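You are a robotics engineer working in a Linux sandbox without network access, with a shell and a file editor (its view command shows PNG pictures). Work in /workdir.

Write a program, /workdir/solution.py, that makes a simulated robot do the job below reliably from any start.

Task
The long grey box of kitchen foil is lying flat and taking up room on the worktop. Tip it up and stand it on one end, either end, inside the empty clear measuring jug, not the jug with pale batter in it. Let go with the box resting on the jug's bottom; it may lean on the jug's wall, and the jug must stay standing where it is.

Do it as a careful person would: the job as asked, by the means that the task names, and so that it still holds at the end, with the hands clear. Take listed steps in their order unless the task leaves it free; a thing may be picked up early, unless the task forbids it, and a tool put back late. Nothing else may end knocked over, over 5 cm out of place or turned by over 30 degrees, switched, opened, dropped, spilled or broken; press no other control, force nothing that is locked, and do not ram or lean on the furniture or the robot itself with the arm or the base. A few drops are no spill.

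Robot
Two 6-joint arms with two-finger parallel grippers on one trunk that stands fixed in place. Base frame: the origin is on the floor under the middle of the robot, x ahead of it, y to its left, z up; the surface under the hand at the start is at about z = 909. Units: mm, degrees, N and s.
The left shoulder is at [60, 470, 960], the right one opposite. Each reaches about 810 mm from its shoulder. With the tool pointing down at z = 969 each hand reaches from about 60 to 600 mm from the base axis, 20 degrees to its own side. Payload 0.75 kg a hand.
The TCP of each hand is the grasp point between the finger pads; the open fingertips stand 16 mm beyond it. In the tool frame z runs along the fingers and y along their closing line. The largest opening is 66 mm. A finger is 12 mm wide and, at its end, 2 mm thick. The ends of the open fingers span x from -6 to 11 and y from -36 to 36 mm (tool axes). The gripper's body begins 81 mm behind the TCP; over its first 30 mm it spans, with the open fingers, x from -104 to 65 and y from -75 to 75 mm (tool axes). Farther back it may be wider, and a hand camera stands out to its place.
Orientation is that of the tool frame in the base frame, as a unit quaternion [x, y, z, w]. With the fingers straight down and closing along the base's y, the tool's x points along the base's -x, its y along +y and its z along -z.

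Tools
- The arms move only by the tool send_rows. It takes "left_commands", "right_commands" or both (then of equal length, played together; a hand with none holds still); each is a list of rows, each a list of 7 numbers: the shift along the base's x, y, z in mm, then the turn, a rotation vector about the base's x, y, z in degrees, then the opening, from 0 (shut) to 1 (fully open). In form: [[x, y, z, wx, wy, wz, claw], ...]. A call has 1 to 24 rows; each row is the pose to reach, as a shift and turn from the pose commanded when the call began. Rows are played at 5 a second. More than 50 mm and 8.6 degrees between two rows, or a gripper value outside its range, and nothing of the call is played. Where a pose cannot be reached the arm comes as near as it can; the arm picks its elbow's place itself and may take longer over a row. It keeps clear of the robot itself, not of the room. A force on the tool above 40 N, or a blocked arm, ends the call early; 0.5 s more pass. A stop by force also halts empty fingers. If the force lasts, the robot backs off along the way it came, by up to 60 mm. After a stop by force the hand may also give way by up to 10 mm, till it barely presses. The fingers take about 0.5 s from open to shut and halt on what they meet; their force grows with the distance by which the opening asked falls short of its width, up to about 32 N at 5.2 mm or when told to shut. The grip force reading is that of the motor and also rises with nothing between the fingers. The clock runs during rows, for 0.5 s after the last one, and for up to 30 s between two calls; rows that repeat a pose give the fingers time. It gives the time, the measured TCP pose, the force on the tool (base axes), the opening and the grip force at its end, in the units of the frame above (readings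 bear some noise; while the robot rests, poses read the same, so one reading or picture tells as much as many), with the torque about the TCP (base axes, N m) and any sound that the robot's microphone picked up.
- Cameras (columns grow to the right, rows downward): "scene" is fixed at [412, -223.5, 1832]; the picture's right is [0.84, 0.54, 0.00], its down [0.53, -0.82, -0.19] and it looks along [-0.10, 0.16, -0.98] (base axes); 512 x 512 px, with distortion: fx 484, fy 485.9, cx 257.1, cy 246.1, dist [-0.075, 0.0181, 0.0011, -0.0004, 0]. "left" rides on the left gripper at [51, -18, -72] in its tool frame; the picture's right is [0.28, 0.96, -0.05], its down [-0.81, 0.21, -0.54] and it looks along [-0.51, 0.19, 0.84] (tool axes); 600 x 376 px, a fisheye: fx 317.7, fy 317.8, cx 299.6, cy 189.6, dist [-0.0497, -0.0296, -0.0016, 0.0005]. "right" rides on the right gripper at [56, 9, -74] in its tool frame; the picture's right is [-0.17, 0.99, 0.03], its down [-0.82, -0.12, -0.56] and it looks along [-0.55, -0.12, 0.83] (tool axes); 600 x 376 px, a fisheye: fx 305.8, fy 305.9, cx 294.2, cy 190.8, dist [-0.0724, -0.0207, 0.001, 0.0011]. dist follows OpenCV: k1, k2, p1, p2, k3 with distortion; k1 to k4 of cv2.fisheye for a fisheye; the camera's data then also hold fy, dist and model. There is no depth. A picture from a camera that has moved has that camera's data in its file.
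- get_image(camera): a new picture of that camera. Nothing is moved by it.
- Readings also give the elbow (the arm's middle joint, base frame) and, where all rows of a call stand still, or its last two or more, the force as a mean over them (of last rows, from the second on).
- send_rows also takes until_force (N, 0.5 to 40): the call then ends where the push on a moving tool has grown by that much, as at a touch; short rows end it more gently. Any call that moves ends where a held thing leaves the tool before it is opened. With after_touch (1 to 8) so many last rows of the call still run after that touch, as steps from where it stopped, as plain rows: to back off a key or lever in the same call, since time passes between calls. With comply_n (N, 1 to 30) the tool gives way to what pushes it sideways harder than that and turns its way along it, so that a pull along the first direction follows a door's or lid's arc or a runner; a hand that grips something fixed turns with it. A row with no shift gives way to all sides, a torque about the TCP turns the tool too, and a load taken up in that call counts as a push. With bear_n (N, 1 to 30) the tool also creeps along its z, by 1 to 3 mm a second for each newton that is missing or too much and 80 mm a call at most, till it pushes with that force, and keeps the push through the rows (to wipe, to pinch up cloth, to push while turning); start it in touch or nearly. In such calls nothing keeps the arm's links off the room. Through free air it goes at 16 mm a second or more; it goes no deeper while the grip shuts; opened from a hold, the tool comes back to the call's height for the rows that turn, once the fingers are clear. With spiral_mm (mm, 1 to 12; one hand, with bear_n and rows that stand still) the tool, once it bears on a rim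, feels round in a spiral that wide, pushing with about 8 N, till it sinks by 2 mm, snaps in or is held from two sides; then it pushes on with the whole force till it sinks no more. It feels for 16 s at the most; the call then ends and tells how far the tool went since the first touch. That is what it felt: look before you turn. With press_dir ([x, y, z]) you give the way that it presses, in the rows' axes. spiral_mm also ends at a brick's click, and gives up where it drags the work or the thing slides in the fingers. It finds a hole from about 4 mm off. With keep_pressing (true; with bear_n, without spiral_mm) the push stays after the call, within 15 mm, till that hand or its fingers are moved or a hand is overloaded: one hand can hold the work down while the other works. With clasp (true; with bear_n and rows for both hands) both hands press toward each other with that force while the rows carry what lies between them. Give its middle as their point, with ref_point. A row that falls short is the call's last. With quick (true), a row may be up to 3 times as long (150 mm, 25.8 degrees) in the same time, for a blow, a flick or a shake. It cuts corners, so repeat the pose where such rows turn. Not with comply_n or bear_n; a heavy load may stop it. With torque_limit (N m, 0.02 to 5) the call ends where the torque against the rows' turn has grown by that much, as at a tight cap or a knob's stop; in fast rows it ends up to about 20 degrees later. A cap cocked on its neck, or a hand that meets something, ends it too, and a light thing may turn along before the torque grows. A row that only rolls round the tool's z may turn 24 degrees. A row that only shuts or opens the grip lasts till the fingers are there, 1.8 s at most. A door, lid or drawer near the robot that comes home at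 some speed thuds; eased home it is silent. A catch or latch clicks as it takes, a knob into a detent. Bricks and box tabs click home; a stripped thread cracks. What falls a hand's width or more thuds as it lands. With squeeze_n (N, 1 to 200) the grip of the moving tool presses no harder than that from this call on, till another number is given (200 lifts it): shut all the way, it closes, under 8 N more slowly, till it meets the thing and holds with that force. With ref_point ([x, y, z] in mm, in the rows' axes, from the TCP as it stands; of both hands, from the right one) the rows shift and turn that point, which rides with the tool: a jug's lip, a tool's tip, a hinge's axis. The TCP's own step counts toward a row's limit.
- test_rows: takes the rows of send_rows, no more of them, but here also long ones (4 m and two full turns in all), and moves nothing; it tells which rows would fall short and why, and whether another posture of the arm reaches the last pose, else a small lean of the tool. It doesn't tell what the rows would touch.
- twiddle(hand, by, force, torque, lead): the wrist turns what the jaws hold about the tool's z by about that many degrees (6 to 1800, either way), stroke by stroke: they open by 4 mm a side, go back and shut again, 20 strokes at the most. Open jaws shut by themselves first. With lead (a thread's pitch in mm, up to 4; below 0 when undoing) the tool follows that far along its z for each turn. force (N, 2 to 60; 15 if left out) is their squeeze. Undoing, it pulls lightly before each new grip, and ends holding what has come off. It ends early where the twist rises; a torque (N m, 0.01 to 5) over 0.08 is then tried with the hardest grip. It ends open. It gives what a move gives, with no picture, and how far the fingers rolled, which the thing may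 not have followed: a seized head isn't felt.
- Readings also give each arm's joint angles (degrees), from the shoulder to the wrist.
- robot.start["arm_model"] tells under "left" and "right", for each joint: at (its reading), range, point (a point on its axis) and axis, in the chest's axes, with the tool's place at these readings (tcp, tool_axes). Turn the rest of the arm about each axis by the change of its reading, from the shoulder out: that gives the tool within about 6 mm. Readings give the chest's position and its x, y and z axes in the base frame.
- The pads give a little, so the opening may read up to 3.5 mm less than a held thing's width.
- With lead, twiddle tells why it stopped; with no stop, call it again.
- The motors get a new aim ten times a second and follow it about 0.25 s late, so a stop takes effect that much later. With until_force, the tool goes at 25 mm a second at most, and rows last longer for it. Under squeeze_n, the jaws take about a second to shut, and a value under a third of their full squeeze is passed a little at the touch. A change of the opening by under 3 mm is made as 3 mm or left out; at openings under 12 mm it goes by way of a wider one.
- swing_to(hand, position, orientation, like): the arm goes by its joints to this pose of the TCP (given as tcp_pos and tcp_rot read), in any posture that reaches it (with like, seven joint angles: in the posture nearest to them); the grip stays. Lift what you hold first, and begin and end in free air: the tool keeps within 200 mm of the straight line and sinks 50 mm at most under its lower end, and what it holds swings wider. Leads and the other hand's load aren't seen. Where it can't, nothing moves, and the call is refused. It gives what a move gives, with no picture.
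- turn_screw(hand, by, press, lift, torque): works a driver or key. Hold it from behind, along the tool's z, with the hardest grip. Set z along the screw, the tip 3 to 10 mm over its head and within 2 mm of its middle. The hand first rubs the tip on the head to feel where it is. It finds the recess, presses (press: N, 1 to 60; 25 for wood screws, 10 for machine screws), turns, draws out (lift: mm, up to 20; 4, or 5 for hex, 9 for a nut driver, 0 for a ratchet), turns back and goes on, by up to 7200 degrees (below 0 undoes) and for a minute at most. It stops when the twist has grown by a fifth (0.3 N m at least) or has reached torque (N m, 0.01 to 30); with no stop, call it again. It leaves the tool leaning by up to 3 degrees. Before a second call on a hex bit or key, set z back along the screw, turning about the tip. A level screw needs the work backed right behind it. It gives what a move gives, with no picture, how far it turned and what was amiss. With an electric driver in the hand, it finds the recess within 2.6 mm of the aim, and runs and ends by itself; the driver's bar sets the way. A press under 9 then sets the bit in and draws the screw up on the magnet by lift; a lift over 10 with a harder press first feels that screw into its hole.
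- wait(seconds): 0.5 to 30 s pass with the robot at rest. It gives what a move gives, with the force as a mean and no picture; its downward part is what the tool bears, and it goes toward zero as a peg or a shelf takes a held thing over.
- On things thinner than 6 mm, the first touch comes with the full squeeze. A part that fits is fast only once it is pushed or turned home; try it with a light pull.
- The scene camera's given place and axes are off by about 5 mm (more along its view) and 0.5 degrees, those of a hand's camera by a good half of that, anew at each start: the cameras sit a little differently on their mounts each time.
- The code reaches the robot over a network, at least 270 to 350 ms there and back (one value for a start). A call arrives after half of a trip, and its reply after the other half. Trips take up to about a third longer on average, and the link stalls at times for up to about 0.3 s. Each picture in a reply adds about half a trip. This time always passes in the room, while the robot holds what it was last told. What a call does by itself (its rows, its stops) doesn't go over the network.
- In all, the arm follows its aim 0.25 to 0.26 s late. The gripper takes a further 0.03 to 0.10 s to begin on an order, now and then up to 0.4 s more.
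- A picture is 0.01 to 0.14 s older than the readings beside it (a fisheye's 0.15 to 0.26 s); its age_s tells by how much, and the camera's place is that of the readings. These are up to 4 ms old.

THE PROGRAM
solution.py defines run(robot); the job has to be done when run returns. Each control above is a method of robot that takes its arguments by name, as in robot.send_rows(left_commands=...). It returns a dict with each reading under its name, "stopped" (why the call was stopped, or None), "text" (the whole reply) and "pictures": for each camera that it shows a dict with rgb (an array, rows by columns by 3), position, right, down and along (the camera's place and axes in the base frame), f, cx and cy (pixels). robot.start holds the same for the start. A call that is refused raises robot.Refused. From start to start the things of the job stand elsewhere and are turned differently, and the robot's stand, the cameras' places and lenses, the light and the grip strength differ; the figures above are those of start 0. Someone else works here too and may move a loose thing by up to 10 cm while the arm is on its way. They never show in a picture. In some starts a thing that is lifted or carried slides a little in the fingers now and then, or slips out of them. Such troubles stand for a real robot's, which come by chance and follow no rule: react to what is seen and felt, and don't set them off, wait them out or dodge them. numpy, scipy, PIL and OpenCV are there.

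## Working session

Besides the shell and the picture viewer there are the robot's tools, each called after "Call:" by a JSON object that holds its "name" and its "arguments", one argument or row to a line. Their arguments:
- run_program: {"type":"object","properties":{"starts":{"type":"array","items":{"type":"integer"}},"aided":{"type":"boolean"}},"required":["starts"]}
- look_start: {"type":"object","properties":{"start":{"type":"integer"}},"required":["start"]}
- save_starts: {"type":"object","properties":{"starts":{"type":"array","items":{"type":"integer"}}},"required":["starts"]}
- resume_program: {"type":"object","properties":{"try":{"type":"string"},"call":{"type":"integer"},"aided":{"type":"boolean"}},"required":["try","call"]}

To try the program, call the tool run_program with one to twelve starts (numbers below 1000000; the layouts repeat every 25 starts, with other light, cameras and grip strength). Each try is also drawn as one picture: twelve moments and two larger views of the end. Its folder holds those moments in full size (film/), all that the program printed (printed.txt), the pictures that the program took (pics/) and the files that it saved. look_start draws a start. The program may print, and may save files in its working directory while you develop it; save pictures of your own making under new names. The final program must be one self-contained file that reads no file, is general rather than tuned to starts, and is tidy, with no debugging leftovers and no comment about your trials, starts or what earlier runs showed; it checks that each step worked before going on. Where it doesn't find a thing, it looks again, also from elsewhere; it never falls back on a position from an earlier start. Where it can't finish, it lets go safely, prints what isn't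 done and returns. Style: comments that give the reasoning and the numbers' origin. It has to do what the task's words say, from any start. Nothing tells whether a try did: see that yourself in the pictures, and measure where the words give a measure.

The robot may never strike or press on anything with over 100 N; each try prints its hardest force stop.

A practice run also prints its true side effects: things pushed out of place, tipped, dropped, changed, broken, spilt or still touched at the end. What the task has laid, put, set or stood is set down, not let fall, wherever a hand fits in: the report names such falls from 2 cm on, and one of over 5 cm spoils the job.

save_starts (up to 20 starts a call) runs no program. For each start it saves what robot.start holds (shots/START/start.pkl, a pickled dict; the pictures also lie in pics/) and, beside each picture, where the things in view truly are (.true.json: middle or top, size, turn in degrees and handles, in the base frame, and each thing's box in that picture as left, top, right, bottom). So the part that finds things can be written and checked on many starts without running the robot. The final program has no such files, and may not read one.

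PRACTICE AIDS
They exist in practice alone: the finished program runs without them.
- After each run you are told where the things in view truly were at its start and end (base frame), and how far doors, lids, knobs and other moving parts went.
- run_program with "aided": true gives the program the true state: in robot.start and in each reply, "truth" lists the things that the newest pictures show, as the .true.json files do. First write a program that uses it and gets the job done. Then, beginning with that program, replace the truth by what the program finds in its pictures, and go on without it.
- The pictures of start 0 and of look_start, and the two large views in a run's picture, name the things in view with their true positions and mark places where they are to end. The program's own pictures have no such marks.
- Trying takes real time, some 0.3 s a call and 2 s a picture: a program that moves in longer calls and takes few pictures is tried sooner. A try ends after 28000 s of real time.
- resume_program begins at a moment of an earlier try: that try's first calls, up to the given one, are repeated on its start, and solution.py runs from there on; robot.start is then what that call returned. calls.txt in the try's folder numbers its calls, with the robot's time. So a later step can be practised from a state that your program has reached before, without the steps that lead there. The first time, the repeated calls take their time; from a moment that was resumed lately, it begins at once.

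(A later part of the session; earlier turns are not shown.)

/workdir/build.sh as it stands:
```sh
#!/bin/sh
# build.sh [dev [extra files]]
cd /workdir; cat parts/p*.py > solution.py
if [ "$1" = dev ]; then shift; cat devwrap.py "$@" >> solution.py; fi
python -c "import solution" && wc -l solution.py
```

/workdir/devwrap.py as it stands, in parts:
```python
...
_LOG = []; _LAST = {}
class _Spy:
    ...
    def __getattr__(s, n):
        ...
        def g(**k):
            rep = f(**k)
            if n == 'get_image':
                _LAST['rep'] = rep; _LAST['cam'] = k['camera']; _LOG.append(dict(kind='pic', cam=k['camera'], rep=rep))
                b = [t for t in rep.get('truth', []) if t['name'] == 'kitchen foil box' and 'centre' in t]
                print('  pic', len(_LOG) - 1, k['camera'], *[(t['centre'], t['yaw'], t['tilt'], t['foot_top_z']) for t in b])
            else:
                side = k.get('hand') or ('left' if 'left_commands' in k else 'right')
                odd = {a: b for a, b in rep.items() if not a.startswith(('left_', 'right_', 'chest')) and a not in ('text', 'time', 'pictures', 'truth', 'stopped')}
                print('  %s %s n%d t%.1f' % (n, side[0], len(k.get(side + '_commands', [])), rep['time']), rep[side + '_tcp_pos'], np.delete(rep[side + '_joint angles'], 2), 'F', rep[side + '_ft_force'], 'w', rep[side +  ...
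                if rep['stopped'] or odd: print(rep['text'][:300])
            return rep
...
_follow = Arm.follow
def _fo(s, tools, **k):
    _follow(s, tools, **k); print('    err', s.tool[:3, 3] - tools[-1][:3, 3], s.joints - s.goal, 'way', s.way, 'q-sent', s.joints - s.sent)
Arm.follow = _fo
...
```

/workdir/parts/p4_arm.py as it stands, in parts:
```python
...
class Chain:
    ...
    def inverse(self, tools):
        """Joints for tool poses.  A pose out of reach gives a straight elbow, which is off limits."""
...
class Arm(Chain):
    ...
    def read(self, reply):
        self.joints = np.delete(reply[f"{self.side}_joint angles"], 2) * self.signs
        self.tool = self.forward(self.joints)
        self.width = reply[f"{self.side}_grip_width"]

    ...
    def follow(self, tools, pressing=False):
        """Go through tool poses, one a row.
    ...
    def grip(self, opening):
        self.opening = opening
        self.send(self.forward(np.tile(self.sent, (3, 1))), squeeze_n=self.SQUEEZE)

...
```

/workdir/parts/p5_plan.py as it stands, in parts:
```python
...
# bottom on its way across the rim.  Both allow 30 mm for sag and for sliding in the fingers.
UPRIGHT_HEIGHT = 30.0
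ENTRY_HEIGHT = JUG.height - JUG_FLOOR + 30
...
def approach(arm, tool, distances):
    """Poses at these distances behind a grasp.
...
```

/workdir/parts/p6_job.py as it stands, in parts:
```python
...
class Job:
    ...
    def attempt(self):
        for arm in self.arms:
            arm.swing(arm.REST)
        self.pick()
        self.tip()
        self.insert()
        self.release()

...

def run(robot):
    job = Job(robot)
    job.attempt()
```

```bash
cd /workdir && cut -c1-230 runs/007_start3/printed.txt | head -30;  cut -c1-230 runs/007_start5/printed.txt
```

```text
  swing_to r n0 t1.7 [331.3, -469.5, 1166.2] [  0.1 -28.8  99.8   0.1  85.4  -0.2] F [9.9, 0.7, 12.0] w 66.0  
  swing_to l n0 t3.2 [331.2, 470.3, 1165.4] [ -0.1 -28.8 100.    0.   85.4   0. ] F [8.6, -0.4, 9.6] w 66.0  
  pic 0 scene ([443.0, -265.0, 930.0], 94.0, 0, [907.0, 952.0])
PLAN right [ 450.  -266.   932.5] jug [432.  36. 910.] end 96 s 70 tilt 10 costs 0.00 0.00 0.13 facing 74 lean 0
  swing_to r n0 t7.5 [439.1, -166.5, 1107.7] [ 43.   16.6  60.5 -10.6  88.5 127.3] F [-15.7, -15.6, -13.6] w 66.0  
  send_rows r n4 t9.1 [442.4, -176.8, 1044.4] [ 41.3  19.5  67.2  -9.3  86.1 126.3] F [4.4, 3.8, 6.8] w 66.0  {"right joints allow a turn about the tool's z of": [40.0, -300.0]}
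time: 9.1
left_tcp_pos: [331.1, 470.3, 1165.3]
left_tcp_rot: [-0.001, 0.979, 0.0, 0.205]
left_ft_force: [9.7, -1.5, 9.4]
left_moment: [0.09, 0.42, 0.04]
left_grip_width: 66.0
left_finger_force: 0.2
left_joint angles: [-0.1, -28.9, 0.0, 100.0, 0.0, 85.3, 0.0]
left_elbow: [-32.8, 470.1, 1251.0]
right_
    err [ 1.7  0.5 -0.4] [-0.2  0.4 -0.5  0.2  0.2 -0.3] way [-1.  1.  1.  1. -1. -1.] q-sent [-0.   0.5 -0.4  0.1  0.4 -0.2]
  pic 1 right ([443.0, -265.0, 930.0], 94.0, 0, [907.0, 952.0])
fit_lying_box [ 434.  -258.1  930.8] [-0.  -0.  91.5] match 0.95 t 0.3
PLAN right [ 434.  -258.1  930.8] jug [416.   43.9 908.3] end 91 s 70 tilt 10 costs 0.00 0.00 0.12 facing 75 lean 0
  send_rows r n4 t11.8 [430.8, -176.4, 991.2] [ 41.8  22.8  71.9  -8.2  84.8 131.3] F [4.0, 2.1, 8.2] w 66.0  {"right joints allow a turn about the tool's z of": [40.0, -300.0]}
time: 11.8
left_tcp_pos: [331.1, 470.3, 1165.3]
left_tcp_rot: [-0.001, 0.979, 0.0, 0.205]
left_ft_force: [9.8, -1.0, 10.1]
left_moment: [0.1, 0.4, 0.04]
left_grip_width: 66.0
left_finger_force: 0.0
left_joint angles: [-0.1, -28.9, 0.0, 100.0, 0.0, 85.3, 0.0]
left_elbow: [-32.8, 470.1, 1251.0]
  swing_to r n0 t1.9 [330.9, -468.8, 1166.3] [  0.4 -28.7  99.7  -0.2  85.7   0.2] F [7.7, 1.1, 10.3] w 65.9  
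  swing_to l n0 t4.1 [330.9, 469.1, 1166.0] [  0.1 -28.9  99.9   0.1  85.5   0. ] F [8.5, -0.9, 9.7] w 65.9  
  pic 0 scene ([501.0, -170.0, 933.0], 69.0, 0, [911.0, 956.0])
PLAN right [ 494.  -162.   932.5] jug [504. 118. 910.] end -111 s 82 tilt -0 costs 0.00 0.00 1.21 facing 33 lean 12
  swing_to r n0 t7.5 [461.3, -240.6, 1109.2] [ 29.8   6.9  74.3  -0.1  78.1 -37.7] F [-13.1, -8.0, -7.4] w 65.9  
  send_rows r n4 t9.1 [463.5, -237.0, 1046.9] [ 29.9  11.6  78.6   0.4  76.2 -38.9] F [2.9, 1.9, 7.5] w 65.9  {"right joints allow a turn about the tool's z of": [210.0, -130.0]}
time: 9.1
left_tcp_pos: [330.8, 470.2, 1166.2]
left_tcp_rot: [0.0, 0.979, -0.001, 0.205]
left_ft_force: [7.4, -1.2, 9.2]
left_moment: [0.11, 0.37, 0.05]
left_grip_width: 65.9
left_finger_force: 0.0
left_joint angles: [-0.1, -29.0, 0.0, 99.9, 0.2, 85.4, -0.1]
left_elbow: [-33.1, 470.0, 1250.9]
right_
    err [-0.3  1.4  0.2] [ 0.   0.  -0.1  0.4 -0.  -0.8] way [ 1.  1.  1.  1. -1. -1.] q-sent [-0.1  0.2 -0.2  0.1  0.5 -0.4]
  pic 1 right ([501.0, -170.0, 933.0], 69.0, 0, [911.0, 956.0])
fit_lying_box [ 502.4 -171.3  931.6] [-0.  -0.  68.6] match 0.96 t 0.2
PLAN right [ 502.4 -171.3  931.6] jug [512.4 108.7 909.1] end -111 s 82 tilt -0 costs 0.00 0.04 1.19 facing 32 lean 18
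  send_rows r n4 t12.1 [474.8, -250.1, 990.0] [ 28.1  17.7  79.9  -0.3  75.4 -40.1] F [1.1, 1.4, 6.3] w 65.9  {"right joints allow a turn about the tool's z of": [210.0, -130.0]}
time: 12.1
left_tcp_pos: [330.8, 470.2, 1166.2]
left_tcp_rot: [0.0, 0.979, -0.001, 0.205]
left_ft_force: [7.8, -1.5, 8.9]
left_moment: [0.06, 0.35, 0.02]
left_grip_width: 65.9
left_finger_force: 0.0
left_joint angles: [-0.1, -29.0, 0.0, 99.9, 0.2, 85.4, -0.1]
left_elbow: [-33.1, 470.0, 1250.9]
right
    err [ 2.2 -1.9 -0.9] [-0.2  0.1  0.1 -0.3 -0.4  0.2] way [-1.  1.  1. -1. -1. -1.] q-sent [ 0.   0.3 -0.   0.2  0.1 -0.2]
  pic 3 right ([501.0, -170.0, 933.0], 69.0, 0, [911.0, 956.0])
fit_lying_box [ 501.1 -174.2  931.2] [-0.  -0.  68.9] match 0.95 t 0.2
PLAN right [ 501.1 -174.2  931.2] jug [511.1 105.8 908.7] end -111 s 82 tilt -0 costs 0.00 0.02 1.06 facing 32 lean 12
  send_rows r n2 t14.5 [471.1, -251.2, 982.9] [ 28.   17.9  80.9   0.   75.4 -40.8] F [2.8, 2.1, 6.1] w 65.9  {"right joints allow a turn about the tool's z of": [210.0, -130.0]}
time: 14.5
left_tcp_pos: [330.8, 470.2, 1166.2]
left_tcp_rot: [0.0, 0.979, -0.001, 0.205]
left_ft_force: [8.2, -2.4, 9.2]
left_moment: [0.05, 0.31, 0.05]
left_grip_width: 65.9
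left_finger_force: 0.0
left_joint angles: [-0.1, -29.0, 0.0, 99.9, 0.2, 85.4, -0.1]
left_elbow: [-33.1, 470.0, 1250.9]
right
    err [-0.5 -0.6 -0.7] [-0.  -0.1  0.2  0.  -0.1  0. ] way [-1.   1.   1.   1.  -0.4 -1. ] q-sent [-0.   0.2  0.2 -0.1 -0.1 -0.1]
  send_rows r n7 t16.7 [470.8, -250.2, 936.6] [ 28.1  23.7  80.7  -0.1  75.6 -40.6] F [-16.4, -9.1, -2.8] w 65.9  {"right joints allow a turn about the tool's z of": [210.0, -130.0]}
time: 16.7
left_tcp_pos: [330.8, 470.2, 1166.2]
left_tcp_rot: [0.0, 0.979, -0.001, 0.205]
left_ft_force: [8.1, -1.8, 8.7]
left_moment: [0.09, 0.3, 0.07]
left_grip_width: 65.9
left_finger_force: 0.1
left_joint angles: [-0.1, -29.0, 0.0, 99.9, 0.2, 85.4, -0.1]
left_elbow: [-33.1, 470.0, 1250.9]
right_
    err [-0.6 -0.1  1.2] [ 0.1 -0.2  0.  -0.1  0.1  0.2] way [-0.6  1.  -1.   0.9  0.2 -1. ] q-sent [-0.   0.   1.  -0.2 -0.1  0.1]
  send_rows r n3 t19.5 [471.0, -249.9, 936.4] [ 28.1  23.7  80.6   0.1  75.6 -40.7] F [-9.8, -4.5, 0.0] w 44.1  {"right joints allow a turn about the tool's z of": [210.0, -130.0]}
time: 19.5
left_tcp_pos: [330.8, 470.2, 1166.2]
left_tcp_rot: [0.0, 0.979, -0.001, 0.205]
left_ft_force: [8.0, -1.1, 8.8]
left_mean force: [7.6, -1.52, 9.01]
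left_moment: [0.04, 0.32, 0.04]
left_grip_width: 65.9
left_finger_force: 0.0
left_joint angles: [-0.1, -29.0, 0.0, 99.9, 0.2, 85.4, -0.1]
left
  send_rows r n19 t24.2 [540.3, -57.6, 1128.7] [ 57.6  37.7  57.9 -91.5  67.7 -84.9] F [15.0, 24.5, 0.1] w 44.1  {"right joints allow a turn about the tool's z of": [260.0, -90.0]}
time: 24.2
left_tcp_pos: [330.8, 470.2, 1166.2]
left_tcp_rot: [0.0, 0.979, -0.001, 0.205]
left_ft_force: [7.9, -1.6, 9.6]
left_moment: [0.06, 0.36, 0.02]
left_grip_width: 65.9
left_finger_force: 0.0
left_joint angles: [-0.1, -29.0, 0.0, 99.9, 0.2, 85.4, -0.1]
left_elbow: [-33.1, 470.0, 1250.9]
right
    err [ -0.3   3.6 -11.6] [ 0.3  1.1 -0.2  0.5  0.4  0. ] way [-1.  -1.   1.  -0.6 -1.  -1. ] q-sent [ 0.3  3.  -0.1  0.7  0.5  0. ]
  pic 5 right ([537.0, -57.0, 1041.0], -175.0, 87, [919.0, 1162.0])
fit_held_box [ 0.3  0.  -0.5] [-0.1 -0.4  0.1] match 0.96 t 0.2
  pic 7 scene ([537.0, -57.0, 1041.0], -175.0, 87, [919.0, 1162.0])
  swing_to l n0 t27.7 [317.8, 266.0, 1205.7] [ 28.8 -23.1  92.4  16.3  77.6 -11.6] F [-8.1, 4.9, -9.7] w 65.9  
  send_rows l n3 t29.2 [317.5, 264.5, 1206.3] [ 28.9 -23.1  92.4  16.6  77.4 -12. ] F [-5.1, 3.7, -6.1] w 65.9  {"left joints allow a turn about the tool's z of": [160.0, -180.0]}
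time: 29.2
left_tcp_pos: [317.5, 264.5, 1206.3]
left_tcp_rot: [0.34, 0.885, -0.184, 0.26]
left_ft_force: [-5.1, 3.7, -6.1]
left_mean force: [-5.41, 3.78, -6.39]
left_moment: [0.25, 0.23, -0.03]
left_grip_width: 65.9
left_finger_force: 0.0
left_joint angles: [28.9, -23.1, 0.0, 92.4, 16.6, 77.4, -12.0
  pic 8 left ([537.0, -57.0, 1041.0], -175.0, 87, [919.0, 1162.0])
fit_jug [11.  -7.3 18.2] [-2.5 -1.6  1.1] match 0.64 t 0.7
  send_rows r n9 t33.0 [505.0, -71.3, 1282.2] [  46.7    9.1   81.8 -130.7   19.3  -47.2] F [11.1, 12.3, 0.0] w 44.1  {"right joints allow a turn about the tool's z of": [220.0, -130.0]}
time: 33.0
left_tcp_pos: [317.5, 264.5, 1206.3]
left_tcp_rot: [0.34, 0.885, -0.184, 0.26]
left_ft_force: [-5.6, 4.3, -6.7]
left_moment: [0.23, 0.27, -0.04]
left_grip_width: 65.9
left_finger_force: 0.0
left_joint angles: [28.9, -23.1, 0.0, 92.4, 16.6, 77.4, -12.0]
left_elbow: [4.8, 500.2, 1259.1]
rig
    err [-1.7 -1.4  2.8] [-0.1 -0.5  0.1  0.4 -0.5 -0.9] way [-1. -1.  1. -1. -1.  1.] q-sent [ 0.2  2.5  0.   1.2 -0.1 -1.3]
  pic 10 right ([511.0, -58.0, 1194.0], 58.0, 99, [1071.0, 1318.0])
fit_held_box [-0.1  0.1  0.1] [ 0.3 -0.3 -0.1] match 0.96 t 0.2
  send_rows r n7 t35.9 [482.0, 74.7, 1280.3] [ 60.1  34.4  43.3 -93.1  28.2 -88.5] F [-10.1, -21.4, -6.5] w 44.1  {"right joints allow a turn about the tool's z of": [260.0, -80.0]}
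time: 35.9
left_tcp_pos: [317.5, 264.5, 1206.3]
left_tcp_rot: [0.34, 0.885, -0.184, 0.26]
left_ft_force: [-6.2, 3.9, -6.1]
left_moment: [0.25, 0.27, -0.02]
left_grip_width: 65.9
left_finger_force: 0.0
left_joint angles: [28.9, -23.1, 0.0, 92.4, 16.6, 77.4, -12.0]
left_elbow: [4.8, 500.2, 1259.1]
rig
    err [-0.2  2.   0.9] [ 0.2  0.7 -1.1  0.1  0.2  0.2] way [ 1.  1. -1.  1.  1. -1.] q-sent [ 0.1  1.3 -0.3  0.9 -0.2 -0.7]
  pic 12 left ([489.0, 93.0, 1197.0], 58.0, 101, [1073.0, 1321.0])
fit_upright_box [-7.4 -8.1 -9.7] [0.1 1.1 1.7] match 0.71 t 1.1
  send_rows r n2 t38.8 [488.5, 84.4, 1274.1] [ 60.6  39.6  34.7 -86.1  30.4 -98.3] F [-11.3, -22.9, -6.2] w 44.1  {"right joints allow a turn about the tool's z of": [270.0, -70.0]}
time: 38.8
left_tcp_pos: [317.5, 264.5, 1206.3]
left_tcp_rot: [0.34, 0.885, -0.184, 0.26]
left_ft_force: [-5.3, 5.5, -6.6]
left_moment: [0.25, 0.25, -0.04]
left_grip_width: 65.9
left_finger_force: 0.1
left_joint angles: [28.9, -23.1, 0.0, 92.4, 16.6, 77.4, -12.0]
left_elbow: [4.8, 500.2, 1259.1]
rig
    err [ 0.7 -1.   0.1] [-0.   0.  -0.2  0.4  0.3 -0.3] way [ 1.  1. -1.  1.  1. -1.] q-sent [ 0.   1.3 -0.5  1.3  0.1 -1.1]
  pic 14 left ([497.0, 101.0, 1192.0], 49.0, 100, [1069.0, 1315.0])
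fit_upright_box [-0.5  2.4  1.5] [1.  0.7 0.3] match 0.70 t 1.1
  send_rows r n8 t42.8 [498.2, 101.5, 1208.2] [ 60.6  42.1  39.8 -89.1  30.3 -95.6] F [-2.1, -1.2, 2.1] w 44.1  {"right joints allow a turn about the tool's z of": [270.0, -80.0]}
time: 42.8
left_tcp_pos: [317.5, 264.5, 1206.3]
left_tcp_rot: [0.34, 0.885, -0.184, 0.26]
left_ft_force: [-5.7, 4.0, -7.3]
left_moment: [0.26, 0.22, -0.03]
left_grip_width: 65.9
left_finger_force: 0.1
left_joint angles: [28.9, -23.1, 0.0, 92.4, 16.6, 77.4, -12.0]
left_elbow: [4.8, 500.2, 1259.1]
rig
    err [ 0.2 -1.1 -2.3] [-0.  -0.4  1.1 -1.   0.   1. ] way [-1.   1.   1.   1.  -0.4  0.9] q-sent [ 0.3  0.9 -0.1  0.3  0.4 -0.4]
  pic 16 left ([503.0, 109.0, 1123.0], 30.0, 95, [1002.0, 1245.0])
fit_upright_box [-0.2 -0.3 -0.4] [-1.1 -1.   1.2] match 0.62 t 1.2
  send_rows r n8 t46.9 [514.8, 112.1, 1145.3] [ 59.9  47.2  39.1 -87.2  30.7 -95.2] F [9.4, 18.9, -0.2] w 44.1  {"right joints allow a turn about the tool's z of": [270.0, -80.0]}
time: 46.9
left_tcp_pos: [317.5, 264.5, 1206.4]
left_tcp_rot: [0.34, 0.885, -0.184, 0.26]
left_ft_force: [-6.1, 4.7, -7.5]
left_moment: [0.29, 0.24, -0.01]
left_grip_width: 65.9
left_finger_force: 0.0
left_joint angles: [28.9, -23.1, 0.0, 92.3, 16.6, 77.4, -12.0]
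left_elbow: [4.8, 500.2, 1259.1]
rig
    err [ 2.1 -2.4  4.8] [-0.4 -0.5  0.1  0.4 -0.6 -0.4] way [-1. -1.  1. -1. -1.  1.] q-sent [-0.1  2.3 -0.   1.  -0.1 -0.9]
  send_rows r n6 t48.9 [510.6, 114.3, 1121.8] [ 60.4  47.1  44.5 -98.2  31.7 -82.8] F [5.5, 8.3, 8.5] w 44.1  {"right joints allow a turn about the tool's z of": [260.0, -90.0]}
time: 48.9
left_tcp_pos: [317.5, 264.5, 1206.4]
left_tcp_rot: [0.34, 0.885, -0.184, 0.26]
left_ft_force: [-5.3, 3.6, -6.9]
left_moment: [0.29, 0.25, 0.0]
left_grip_width: 65.9
left_finger_force: 0.0
left_joint angles: [28.9, -23.1, 0.0, 92.3, 16.6, 77.4, -12.0]
left_elbow: [4.8, 500.2, 1259.1]
right
    err [-1.8 -0.5 11.6] [ 0.1 -0.5 -0.4 -1.1  0.1  0.8] way [ 1.  1.  1. -1.  1.  1.] q-sent [-0.3 -0.1 -0.4 -0.1 -0.3 -0. ]
  pic 18 left ([509.0, 117.0, 1035.0], -118.0, 90, [915.0, 1155.0])
fit_upright_box [-4.  -2.6 -5.8] [-0.2  2.2 -0.6] match 0.58 t 1.3
  send_rows r n3 t53.2 [511.0, 114.2, 1120.4] [ 60.4  47.1  44.5 -97.6  31.7 -83.4] F [-2.3, -6.4, -0.4] w 65.9  {"right joints allow a turn about the tool's z of": [260.0, -80.0]}
time: 53.2
left_tcp_pos: [317.5, 264.5, 1206.4]
left_tcp_rot: [0.34, 0.885, -0.184, 0.26]
left_ft_force: [-5.6, 3.4, -6.5]
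left_mean force: [-5.44, 4.2, -6.12]
left_moment: [0.27, 0.27, -0.02]
left_grip_width: 65.9
left_finger_force: 0.1
left_joint angles: [28.9, -23.1, 0.0, 92.3, 16.6, 77.4, -12.0]
  send_rows r n9 t55.9 [397.9, 53.4, 1164.5] [  69.    20.9   81.  -106.8   41.8  -70.8] F [9.5, 17.6, 0.5] w 65.9  {"right joints allow a turn about the tool's z of": [240.0, -100.0]}
time: 55.9
left_tcp_pos: [317.5, 264.5, 1206.4]
left_tcp_rot: [0.34, 0.885, -0.184, 0.26]
left_ft_force: [-5.4, 3.2, -5.4]
left_moment: [0.28, 0.25, -0.03]
left_grip_width: 65.9
left_finger_force: 0.1
left_joint angles: [28.9, -23.1, 0.0, 92.3, 16.6, 77.4, -12.0]
left_elbow: [4.8, 500.2, 1259.1]
rig
    err [ -0.1   2.9 -11.3] [ 0.   0.7  0.7 -0.8 -0.1  1. ] way [ 1. -1.  1.  1.  1. -1.] q-sent [-0.2  2.5  0.3 -0.6 -0.5  0.7]
  pic 20 left ([509.0, 117.0, 1035.0], -149.0, 90, [915.0, 1155.0])
fit_upright_box [ 0.8 -0.6 -1.4] [ 0.8  1.  -3.2] match 0.64 t 2.2
  swing_to r n0 t61.7 [332.4, -469.6, 1166.8] [  0.5 -28.9  99.9  -0.6  84.9   0. ] F [9.6, 1.0, 8.2] w 65.9  
  swing_to l n0 t63.3 [332.0, 467.9, 1166.1] [  0.3 -28.9 100.    0.2  84.9  -0.3] F [10.1, -0.6, 7.7] w 65.9  
real time 117
                                                                                                                                                                                                                                      
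```

View /workdir/runs/007_start5/film.png

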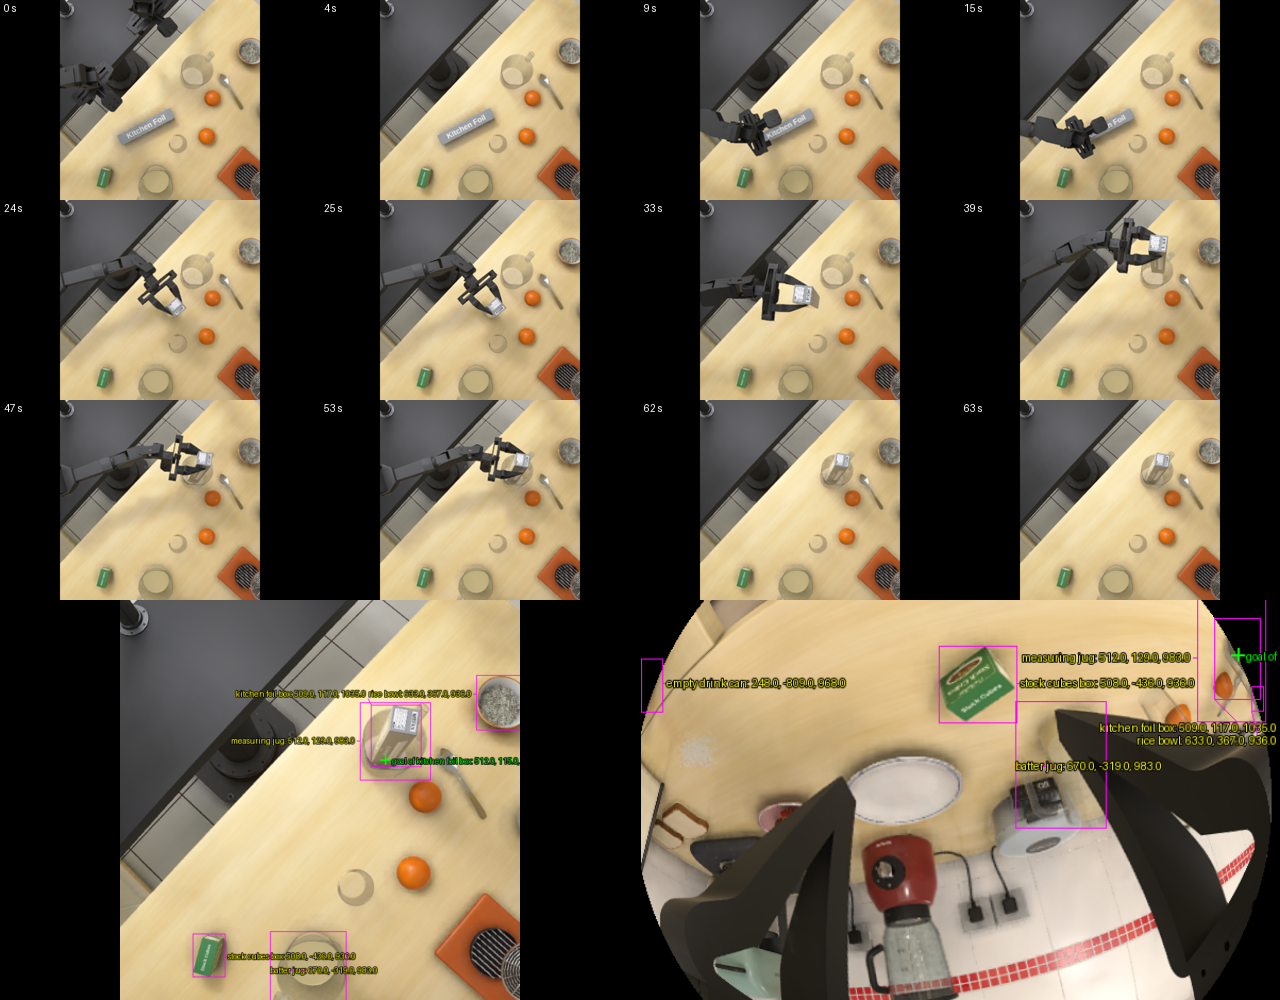

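```bash
cd /workdir && python - <<'EOF'
p=open('devwrap.py').read()
p=p.replace("('left_', 'right_', 'chest'))","('left_', 'right_', 'chest')) and 'allow a turn' not in a")
p=p.replace("if rep['stopped'] or odd: print(rep['text'][:300])","if rep['stopped'] or odd: print('ODD', [l for l in rep['text'].splitlines() if not l.startswith(('left_', 'right_', 'chest'))])")
p=p.replace("    _follow(s, tools, **k); print(","    q0, w0, s0 = s.joints, s.way, s.sent\n    _follow(s, tools, **k); _LOG.append(dict(kind='move', side=s.side, q0=q0, w0=w0, s0=s0, path=s.inverse(tools), q=s.joints, way=s.way, sent=s.sent, held=s.holds_box, kw=k)); print(")
open('devwrap.py','w').write(p)
p=open('parts/p6_job.py').read()
p=p[:p.index("def run(robot)")].rstrip()+'''

    def withdraw(self):
        arm = self.arm
        if arm.opening < 1:
            arm.grip(1.0)
        arm.follow(approach(arm, arm.tool, np.linspace(0, 130, 7)))


def run(robot):
    job = Job(robot)
    for _ in range(3):
        try:
            return job.attempt()
        except Trouble as trouble:
            print("TROUBLE", trouble)
            job.withdraw()
'''
open('parts/p6_job.py','w').write(p)
p=open('parts/p5_plan.py').read()
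p=p.replace("UPRIGHT_HEIGHT = 30.0","UPRIGHT_HEIGHT = 40.0")
open('parts/p5_plan.py','w').write(p)
EOF
./build.sh dev
```

```text
1147 solution.py
```

Call:
{"name": "run_program", "arguments": {
  "starts": [0,1,2,3,4,6,7,8,9,10,11,12],
  "aided": true
}}

```text
start 0: the program ran to its end; ended at 63 s after 33 calls; force stops 0; side effects: none; picture: runs/008_start0/film.png
truly, at the start (base frame, mm): kitchen foil box middle [429.0, -262.0, 931.0], turned 80.0 degrees; measuring jug top [422.0, 51.0, 913.0], turned 90.0 degrees; measuring jug middle [422.0, 65.0, 981.0], turned 90.0 degrees; tumbler middle [552.0, -219.0, 958.0], turned 112.0 degrees; dessert spoon middle [591.0, 114.0, 915.0], turned 54.0 degrees; orange half middle [604.0, 18.0, 926.0], turned 44.0 degrees; orange half middle [573.0, -102.0, 926.0], turned 137.0 degrees; stock cubes box middle [421.0, -494.0, 934.0], turned 53.0 degrees; batter jug middle [591.0, -380.0, 981.0], turned -90.0 degrees; rice bowl middle [544.0, 268.0, 934.0], turned 93.0 degrees
truly, at the end (base frame, mm): kitchen foil box middle [421.0, 54.0, 1033.0], turned 118.0 degrees; measuring jug top [422.0, 51.0, 913.0], turned 90.0 degrees; stock cubes box middle [421.0, -494.0, 934.0], turned 53.0 degrees; batter jug middle [591.0, -380.0, 981.0], turned -90.0 degrees; rice bowl middle [544.0, 268.0, 934.0], turned 93.0 degrees; cereal bowl middle [632.0, 440.0, 940.0], turned 90.0 degrees; tumbler middle [552.0, -219.0, 958.0], turned 112.0 degrees; side plate middle [620.0, -650.0, 921.0], turned 90.0 degrees
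truly, parts that move: waffle iron switch slides from 0 (shut) to 2 (open) mm: -0 at the start, -0 to -0 on the way, -0 at the end; waffle iron lid turns from 0 (shut) to 102 (open) degrees: -0 at the start, -0 to -0 on the way, -0 at the end; preparation unit top drawer slides from 0 (shut) to 420 (open) mm: 0 at the start, 0 to 0 on the way, 0 at the end

start 1: the program ran to its end; ended at 76 s after 42 calls; force stops 0; side effects: none; picture: runs/008_start1/film.png
truly, at the start (base frame, mm): kitchen foil box middle [491.0, -300.0, 937.0], turned 85.0 degrees; measuring jug top [492.0, -9.0, 918.0], turned 89.0 degrees; tumbler middle [588.0, -248.0, 967.0], turned 70.0 degrees; measuring jug middle [492.0, 5.0, 987.0], turned 89.0 degrees; stock cubes box middle [477.0, -548.0, 939.0], turned 117.0 degrees; cereal bowl middle [710.0, 376.0, 946.0], turned 89.0 degrees; batter jug middle [653.0, -443.0, 987.0], turned -91.0 degrees; orange half middle [671.0, -146.0, 932.0], turned 85.0 degrees; preparation unit top drawer middle [546.0, 219.0, 766.0], slid to 0.0 (shut 0.0, open 420.0)
truly, at the end (base frame, mm): kitchen foil box middle [490.0, -9.0, 1038.0], turned 109.0 degrees; measuring jug top [492.0, -9.0, 918.0], turned 89.0 degrees; stock cubes box middle [477.0, -548.0, 939.0], turned 117.0 degrees; batter jug middle [653.0, -443.0, 987.0], turned -91.0 degrees; tumbler middle [588.0, -248.0, 967.0], turned 70.0 degrees
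truly, parts that move: preparation unit top drawer slides from 0 (shut) to 420 (open) mm: 0 at the start, 0 to 0 on the way, 0 at the end; waffle iron switch slides from 0 (shut) to 2 (open) mm: -0 at the start, -0 to -0 on the way, -0 at the end; waffle iron lid turns from 0 (shut) to 102 (open) degrees: -0 at the start, -0 to -0 on the way, -0 at the end; bowl cupboard left door turns from 0 (shut) to 100 (open) degrees: 0 at the start, 0 to 0 on the way, 0 at the end

start 2: the program ran to its end; ended at 67 s after 36 calls; force stops 0; side effects: none; picture: runs/008_start2/film.png
truly, at the start (base frame, mm): kitchen foil box middle [426.0, -270.0, 936.0], turned 71.0 degrees; measuring jug top [474.0, 26.0, 918.0], turned 84.0 degrees; measuring jug middle [475.0, 41.0, 986.0], turned 84.0 degrees; orange half middle [586.0, -108.0, 931.0], turned 47.0 degrees; tumbler middle [608.0, -274.0, 962.0], turned 35.0 degrees; stock cubes box middle [406.0, -511.0, 939.0], turned 108.0 degrees; batter jug middle [594.0, -420.0, 986.0], turned -96.0 degrees; dessert spoon middle [650.0, 127.0, 920.0], turned 72.0 degrees; orange half middle [670.0, -23.0, 931.0], turned 114.0 degrees
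truly, at the end (base frame, mm): kitchen foil box middle [468.0, 31.0, 1038.0], turned 163.0 degrees; measuring jug top [474.0, 26.0, 918.0], turned 84.0 degrees; stock cubes box middle [406.0, -511.0, 939.0], turned 108.0 degrees; batter jug middle [594.0, -420.0, 986.0], turned -96.0 degrees; tumbler middle [608.0, -274.0, 962.0], turned 35.0 degrees; side plate middle [594.0, -692.0, 925.0], turned 84.0 degrees; rice bowl middle [646.0, 252.0, 939.0], turned 100.0 degrees; waffle iron switch middle [720.0, -467.0, 934.0], slid to -0.0 (shut 0.0, open 2.0)
truly, parts that move: waffle iron switch slides from 0 (shut) to 2 (open) mm: -0 at the start, -0 to -0 on the way, -0 at the end; bowl cupboard left door turns from 0 (shut) to 100 (open) degrees: 0 at the start, 0 to 0 on the way, 0 at the end; preparation unit top drawer slides from 0 (shut) to 420 (open) mm: 0 at the start, 0 to 0 on the way, 0 at the end

start 3: the program ran to its end; ended at 75 s after 42 calls; force stops 0; side effects: none; picture: runs/008_start3/film.png
truly, at the start (base frame, mm): kitchen foil box middle [443.0, -265.0, 930.0], turned 94.0 degrees; measuring jug top [426.0, 36.0, 911.0], turned 91.0 degrees; cereal bowl middle [627.0, 431.0, 939.0], turned 91.0 degrees; orange half middle [559.0, -114.0, 925.0], turned 45.0 degrees; rice bowl middle [537.0, 236.0, 933.0], turned 139.0 degrees; batter jug middle [607.0, -389.0, 980.0], turned -89.0 degrees; measuring jug middle [426.0, 51.0, 980.0], turned 91.0 degrees; stock cubes box middle [448.0, -520.0, 932.0], turned 72.0 degrees; tumbler middle [656.0, -203.0, 955.0], turned 139.0 degrees; orange half middle [621.0, 29.0, 925.0], turned 72.0 degrees; dessert spoon middle [618.0, 113.0, 913.0], turned 81.0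 degrees
truly, at the end (base frame, mm): kitchen foil box middle [431.0, 33.0, 1031.0], turned -65.0 degrees; measuring jug top [426.0, 36.0, 911.0], turned 91.0 degrees; stock cubes box middle [448.0, -520.0, 932.0], turned 72.0 degrees; batter jug middle [607.0, -389.0, 980.0], turned -89.0 degrees; cereal bowl middle [627.0, 431.0, 939.0], turned 91.0 degrees; rice bowl middle [537.0, 236.0, 933.0], turned 139.0 degrees; side plate middle [643.0, -659.0, 919.0], turned 91.0 degrees
truly, parts that move: waffle iron switch slides from 0 (shut) to 2 (open) mm: -0 at the start, -0 to -0 on the way, -0 at the end; waffle iron lid turns from 0 (shut) to 102 (open) degrees: -0 at the start, -0 to -0 on the way, -0 at the end; preparation unit top drawer slides from 0 (shut) to 420 (open) mm: 0 at the start, 0 to 0 on the way, 0 at the end

start 4: the program ran to its end; ended at 63 s after 37 calls; force stops 0; side effects: none; picture: runs/008_start4/film.png
truly, at the start (base frame, mm): kitchen foil box middle [460.0, -142.0, 936.0], turned 95.0 degrees; measuring jug top [444.0, 149.0, 918.0], turned 95.0 degrees; measuring jug middle [443.0, 164.0, 986.0], turned 95.0 degrees; stock cubes box middle [489.0, -393.0, 939.0], turned 99.0 degrees; orange half middle [563.0, 120.0, 931.0], turned 89.0 degrees; dessert spoon middle [603.0, 229.0, 920.0], turned 81.0 degrees; batter jug middle [654.0, -263.0, 986.0], turned -85.0 degrees; tumbler middle [651.0, -57.0, 967.0], turned 50.0 degrees; rice bowl middle [549.0, 378.0, 939.0], turned 50.0 degrees; orange half middle [643.0, 61.0, 931.0], turned 97.0 degrees
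truly, at the end (base frame, mm): kitchen foil box middle [428.0, 134.0, 1039.0], turned 35.0 degrees; measuring jug top [445.0, 148.0, 918.0], turned 93.0 degrees; rice bowl middle [549.0, 378.0, 939.0], turned 50.0 degrees; cereal bowl middle [617.0, 557.0, 946.0], turned 95.0 degrees; measuring jug middle [444.0, 162.0, 986.0], turned 93.0 degrees; dessert spoon middle [603.0, 229.0, 920.0], turned 81.0 degrees; stock cubes box middle [489.0, -393.0, 939.0], turned 99.0 degrees; preparation unit top drawer middle [472.0, 382.0, 766.0], slid to 0.0 (shut 0.0, open 420.0)
truly, parts that move: preparation unit top drawer slides from 0 (shut) to 420 (open) mm: 0 at the start, 0 to 0 on the way, 0 at the end; waffle iron switch slides from 0 (shut) to 2 (open) mm: -0 at the start, -0 to -0 on the way, -0 at the end; waffle iron lid turns from 0 (shut) to 102 (open) degrees: -0 at the start, -0 to -0 on the way, -0 at the end

start 6: the program ran to its end; ended at 82 s after 46 calls; force stops 0; side effects: none; picture: runs/008_start6/film.png
truly, at the start (base frame, mm): kitchen foil box middle [429.0, -238.0, 934.0], turned 73.0 degrees; measuring jug top [459.0, 73.0, 915.0], turned 85.0 degrees; measuring jug middle [460.0, 88.0, 984.0], turned 85.0 degrees; orange half middle [553.0, -43.0, 929.0], turned 39.0 degrees; stock cubes box middle [405.0, -464.0, 936.0], turned 55.0 degrees; batter jug middle [589.0, -370.0, 984.0], turned -95.0 degrees; tumbler middle [639.0, -237.0, 961.0], turned 25.0 degrees; orange half middle [604.0, 57.0, 929.0], turned 83.0 degrees; dessert spoon middle [676.0, 138.0, 917.0], turned 80.0 degrees; rice bowl middle [587.0, 306.0, 936.0], turned 59.0 degrees
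truly, at the end (base frame, mm): kitchen foil box middle [454.0, 75.0, 1035.0], turned 114.0 degrees; measuring jug top [459.0, 73.0, 915.0], turned 85.0 degrees; stock cubes box middle [405.0, -464.0, 936.0], turned 55.0 degrees; batter jug middle [589.0, -370.0, 984.0], turned -95.0 degrees; rice bowl middle [587.0, 306.0, 936.0], turned 59.0 degrees; side plate middle [594.0, -642.0, 923.0], turned 85.0 degrees; cereal bowl middle [704.0, 443.0, 943.0], turned 85.0 degrees; tumbler middle [639.0, -237.0, 961.0], turned 25.0 degrees; measuring jug middle [460.0, 88.0, 984.0], turned 85.0 degrees
truly, parts that move: waffle iron switch slides from 0 (shut) to 2 (open) mm: -0 at the start, -0 to -0 on the way, -0 at the end; waffle iron lid turns from 0 (shut) to 102 (open) degrees: -0 at the start, -0 to -0 on the way, -0 at the end; preparation unit top drawer slides from 0 (shut) to 420 (open) mm: 0 at the start, 0 to 0 on the way, 0 at the end

start 7: the program ran to its end; ended at 64 s after 34 calls; force stops 0; side effects: none; picture: runs/008_start7/film.png
truly, at the start (base frame, mm): kitchen foil box middle [498.0, -228.0, 939.0], turned 79.0 degrees; measuring jug top [467.0, 69.0, 921.0], turned 97.0 degrees; measuring jug middle [466.0, 84.0, 989.0], turned 97.0 degrees; orange half middle [581.0, -39.0, 934.0], turned 150.0 degrees; tumbler middle [633.0, -121.0, 963.0], turned 78.0 degrees; stock cubes box middle [541.0, -467.0, 942.0], turned 64.0 degrees; rice bowl middle [546.0, 319.0, 942.0], turned 61.0 degrees; dessert spoon middle [645.0, 214.0, 923.0], turned 122.0 degrees; orange half middle [654.0, 73.0, 934.0], turned 136.0 degrees; batter jug middle [688.0, -337.0, 989.0], turned -83.0 degrees
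truly, at the end (base frame, mm): kitchen foil box middle [469.0, 72.0, 1041.0], turned 25.0 degrees; stock cubes box middle [541.0, -467.0, 942.0], turned 64.0 degrees; rice bowl middle [546.0, 319.0, 942.0], turned 61.0 degrees; cereal bowl middle [629.0, 482.0, 948.0], turned 97.0 degrees; batter jug middle [688.0, -337.0, 989.0], turned -83.0 degrees
truly, parts that move: waffle iron switch slides from 0 (shut) to 2 (open) mm: -0 at the start, -0 to -0 on the way, -0 at the end; preparation unit top drawer slides from 0 (shut) to 420 (open) mm: 0 at the start, 0 to 0 on the way, 0 at the end

start 8: the program ran to its end; ended at 91 s after 50 calls; force stops 0; side effects: none; picture: runs/008_start8/film.png
truly, at the start (base frame, mm): kitchen foil box middle [483.0, -174.0, 926.0], turned 106.0 degrees; measuring jug top [453.0, 131.0, 907.0], turned 94.0 degrees; empty drink can middle [274.0, -812.0, 965.0], turned 134.0 degrees; empty drink can middle [185.0, -818.0, 965.0], turned 94.0 degrees; measuring jug middle [452.0, 146.0, 976.0], turned 94.0 degrees; bread bin lid middle [308.0, -1022.0, 1026.0], turned to -0.0 degrees (shut 0.0, open 78.0); dessert spoon middle [592.0, 231.0, 909.0], turned 69.0 degrees; strawberry middle [668.0, -756.0, 924.0], turned 65.0 degrees; stock cubes box middle [492.0, -422.0, 928.0], turned 94.0 degrees; orange half middle [632.0, 131.0, 921.0], turned 63.0 degrees; tumbler middle [588.0, -122.0, 952.0], turned 130.0 degrees; bread bin middle [313.0, -1092.0, 1001.0], turned -176.0 degrees; strawberry middle [697.0, -787.0, 924.0], turned -178.0 degrees; saucer middle [692.0, -765.0, 915.0], turned 94.0 degrees; strawberry middle [709.0, -750.0, 924.0], turned -58.0 degrees; orange half middle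 [659.0, 46.0, 921.0], turned 66.0 degrees
truly, at the end (base frame, mm): kitchen foil box middle [452.0, 134.0, 1027.0], turned 119.0 degrees; measuring jug top [453.0, 131.0, 907.0], turned 94.0 degrees; stock cubes box middle [492.0, -422.0, 928.0], turned 94.0 degrees; rice bowl middle [583.0, 347.0, 929.0], turned 122.0 degrees; cereal bowl middle [637.0, 534.0, 935.0], turned 94.0 degrees; empty drink can middle [274.0, -812.0, 965.0], turned 134.0 degrees; measuring jug middle [452.0, 146.0, 976.0], turned 94.0 degrees; batter jug middle [651.0, -287.0, 976.0], turned -86.0 degrees; dessert spoon middle [592.0, 231.0, 909.0], turned 69.0 degrees
truly, parts that move: bread bin lid turns from 0 (shut) to 78 (open) degrees: -0 at the start, -0 to -0 on the way, -0 at the end; waffle iron switch slides from 0 (shut) to 2 (open) mm: -0 at the start, -0 to -0 on the way, -0 at the end; bowl cupboard left door turns from 0 (shut) to 100 (open) degrees: 0 at the start, 0 to 0 on the way, 0 at the end; waffle iron lid turns from 0 (shut) to 102 (open) degrees: -0 at the start, -0 to -0 on the way, -0 at the end; preparation unit top drawer slides from 0 (shut) to 420 (open) mm: 0 at the start, 0 to 0 on the way, 0 at the end

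start 9: the program ran to its end; ended at 66 s after 35 calls; force stops 0; side effects: none; picture: runs/008_start9/film.png
truly, at the start (base frame, mm): kitchen foil box middle [493.0, -155.0, 931.0], turned 74.0 degrees; measuring jug top [481.0, 133.0, 912.0], turned 92.0 degrees; measuring jug middle [480.0, 148.0, 981.0], turned 92.0 degrees; stock cubes box middle [491.0, -407.0, 933.0], turned 103.0 degrees; batter jug middle [667.0, -290.0, 981.0], turned -88.0 degrees; tumbler middle [711.0, -106.0, 961.0], turned 52.0 degrees; orange half middle [684.0, -6.0, 926.0], turned 78.0 degrees
truly, at the end (base frame, mm): kitchen foil box middle [462.0, 136.0, 1032.0], turned -30.0 degrees; measuring jug top [479.0, 134.0, 912.0], turned 91.0 degrees; stock cubes box middle [491.0, -407.0, 933.0], turned 103.0 degrees; empty drink can middle [275.0, -805.0, 962.0], turned 132.0 degrees; measuring jug middle [478.0, 149.0, 981.0], turned 91.0 degrees; empty drink can middle [185.0, -809.0, 962.0], turned 92.0 degrees; batter jug middle [667.0, -290.0, 981.0], turned -88.0 degrees; cereal bowl middle [676.0, 530.0, 940.0], turned 92.0 degrees; rice bowl middle [672.0, 370.0, 933.0], turned 127.0 degrees; dessert spoon middle [649.0, 259.0, 914.0], turned 69.0 degrees
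truly, parts that move: waffle iron switch slides from 0 (shut) to 2 (open) mm: -0 at the start, -0 to -0 on the way, -0 at the end; preparation unit top drawer slides from 0 (shut) to 420 (open) mm: 0 at the start, 0 to 0 on the way, 0 at the end

start 10: the program ran to its end; ended at 62 s after 33 calls; force stops 0; side effects: none; picture: runs/008_start10/film.png
truly, at the start (base frame, mm): kitchen foil box middle [471.0, -214.0, 937.0], turned 80.0 degrees; measuring jug top [471.0, 89.0, 918.0], turned 88.0 degrees; measuring jug middle [471.0, 103.0, 987.0], turned 88.0 degrees; orange half middle [573.0, -21.0, 932.0], turned 120.0 degrees; stock cubes box middle [452.0, -458.0, 939.0], turned 83.0 degrees; orange half middle [601.0, 97.0, 932.0], turned 49.0 degrees; batter jug middle [629.0, -346.0, 987.0], turned -92.0 degrees; tumbler middle [672.0, -170.0, 962.0], turned 104.0 degrees; rice bowl middle [574.0, 316.0, 940.0], turned 122.0 degrees; dessert spoon middle [685.0, 212.0, 920.0], turned 100.0 degrees
truly, at the end (base frame, mm): kitchen foil box middle [470.0, 92.0, 1038.0], turned -148.0 degrees; measuring jug top [471.0, 89.0, 918.0], turned 88.0 degrees; stock cubes box middle [452.0, -458.0, 939.0], turned 83.0 degrees; rice bowl middle [574.0, 316.0, 940.0], turned 122.0 degrees; batter jug middle [629.0, -346.0, 987.0], turned -92.0 degrees; cereal bowl middle [692.0, 473.0, 946.0], turned 88.0 degrees; side plate middle [652.0, -616.0, 926.0], turned 88.0 degrees; empty drink can middle [206.0, -834.0, 969.0], turned 128.0 degrees; measuring jug middle [471.0, 103.0, 987.0], turned 88.0 degrees
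truly, parts that move: waffle iron switch slides from 0 (shut) to 2 (open) mm: -0 at the start, -0 to -0 on the way, -0 at the end; waffle iron lid turns from 0 (shut) to 102 (open) degrees: -0 at the start, -0 to -0 on the way, -0 at the end; preparation unit top drawer slides from 0 (shut) to 420 (open) mm: 0 at the start, 0 to 0 on the way, 0 at the end

start 11: the program ran to its end; ended at 72 s after 41 calls; force stops 0; side effects: none; picture: runs/008_start11/film.png
truly, at the start (base frame, mm): kitchen foil box middle [435.0, -230.0, 932.0], turned 81.0 degrees; measuring jug top [445.0, 69.0, 913.0], turned 87.0 degrees; measuring jug middle [445.0, 84.0, 982.0], turned 87.0 degrees; tumbler middle [534.0, -174.0, 961.0], turned 57.0 degrees; stock cubes box middle [406.0, -487.0, 934.0], turned 103.0 degrees; batter jug middle [591.0, -369.0, 982.0], turned -93.0 degrees; orange half middle [599.0, -102.0, 927.0], turned 89.0 degrees; orange half middle [624.0, 33.0, 927.0], turned 78.0 degrees; dessert spoon middle [645.0, 150.0, 915.0], turned 114.0 degrees; rice bowl middle [570.0, 277.0, 934.0], turned 52.0 degrees
truly, at the end (base frame, mm): kitchen foil box middle [450.0, 65.0, 1033.0], turned -65.0 degrees; measuring jug top [445.0, 69.0, 913.0], turned 87.0 degrees; stock cubes box middle [406.0, -487.0, 934.0], turned 103.0 degrees; batter jug middle [591.0, -369.0, 982.0], turned -93.0 degrees; rice bowl middle [570.0, 277.0, 934.0], turned 52.0 degrees; side plate middle [606.0, -641.0, 921.0], turned 87.0 degrees; tumbler middle [534.0, -174.0, 961.0], turned 57.0 degrees; cereal bowl middle [676.0, 447.0, 941.0], turned 87.0 degrees; measuring jug middle [445.0, 84.0, 982.0], turned 87.0 degrees
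truly, parts that move: waffle iron switch slides from 0 (shut) to 2 (open) mm: -0 at the start, -0 to -0 on the way, -0 at the end; waffle iron lid turns from 0 (shut) to 102 (open) degrees: -0 at the start, -0 to -0 on the way, -0 at the end; preparation unit top drawer slides from 0 (shut) to 420 (open) mm: 0 at the start, 0 to 0 on the way, 0 at the end

start 12: the program ran to its end; ended at 65 s after 33 calls; force stops 0; side effects: none; picture: runs/008_start12/film.png
truly, at the start (base frame, mm): kitchen foil box middle [467.0, -183.0, 937.0], turned 73.0 degrees; measuring jug top [476.0, 125.0, 918.0], turned 90.0 degrees; measuring jug middle [476.0, 139.0, 987.0], turned 90.0 degrees; stock cubes box middle [480.0, -413.0, 939.0], turned 137.0 degrees; orange half middle [593.0, -4.0, 932.0], turned 92.0 degrees; dessert spoon middle [602.0, 242.0, 920.0], turned 97.0 degrees; batter jug middle [649.0, -304.0, 987.0], turned -90.0 degrees; tumbler middle [675.0, -129.0, 964.0], turned 82.0 degrees; orange half middle [664.0, 126.0, 932.0], turned 42.0 degrees
truly, at the end (base frame, mm): kitchen foil box middle [475.0, 122.0, 1038.0], turned 122.0 degrees; measuring jug top [476.0, 125.0, 918.0], turned 90.0 degrees; stock cubes box middle [480.0, -413.0, 939.0], turned 137.0 degrees; rice bowl middle [605.0, 378.0, 939.0], turned 116.0 degrees; empty drink can middle [242.0, -807.0, 970.0], turned 130.0 degrees; batter jug middle [649.0, -304.0, 987.0], turned -90.0 degrees; measuring jug middle [476.0, 139.0, 987.0], turned 90.0 degrees; dessert spoon middle [602.0, 242.0, 920.0], turned 97.0 degrees; cereal bowl middle [683.0, 516.0, 946.0], turned 90.0 degrees; side plate middle [680.0, -574.0, 926.0], turned 90.0 degrees
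truly, parts that move: waffle iron switch slides from 0 (shut) to 2 (open) mm: -0 at the start, -0 to -0 on the way, -0 at the end; preparation unit top drawer slides from 0 (shut) to 420 (open) mm: 0 at the start, 0 to 0 on the way, 0 at the end
```

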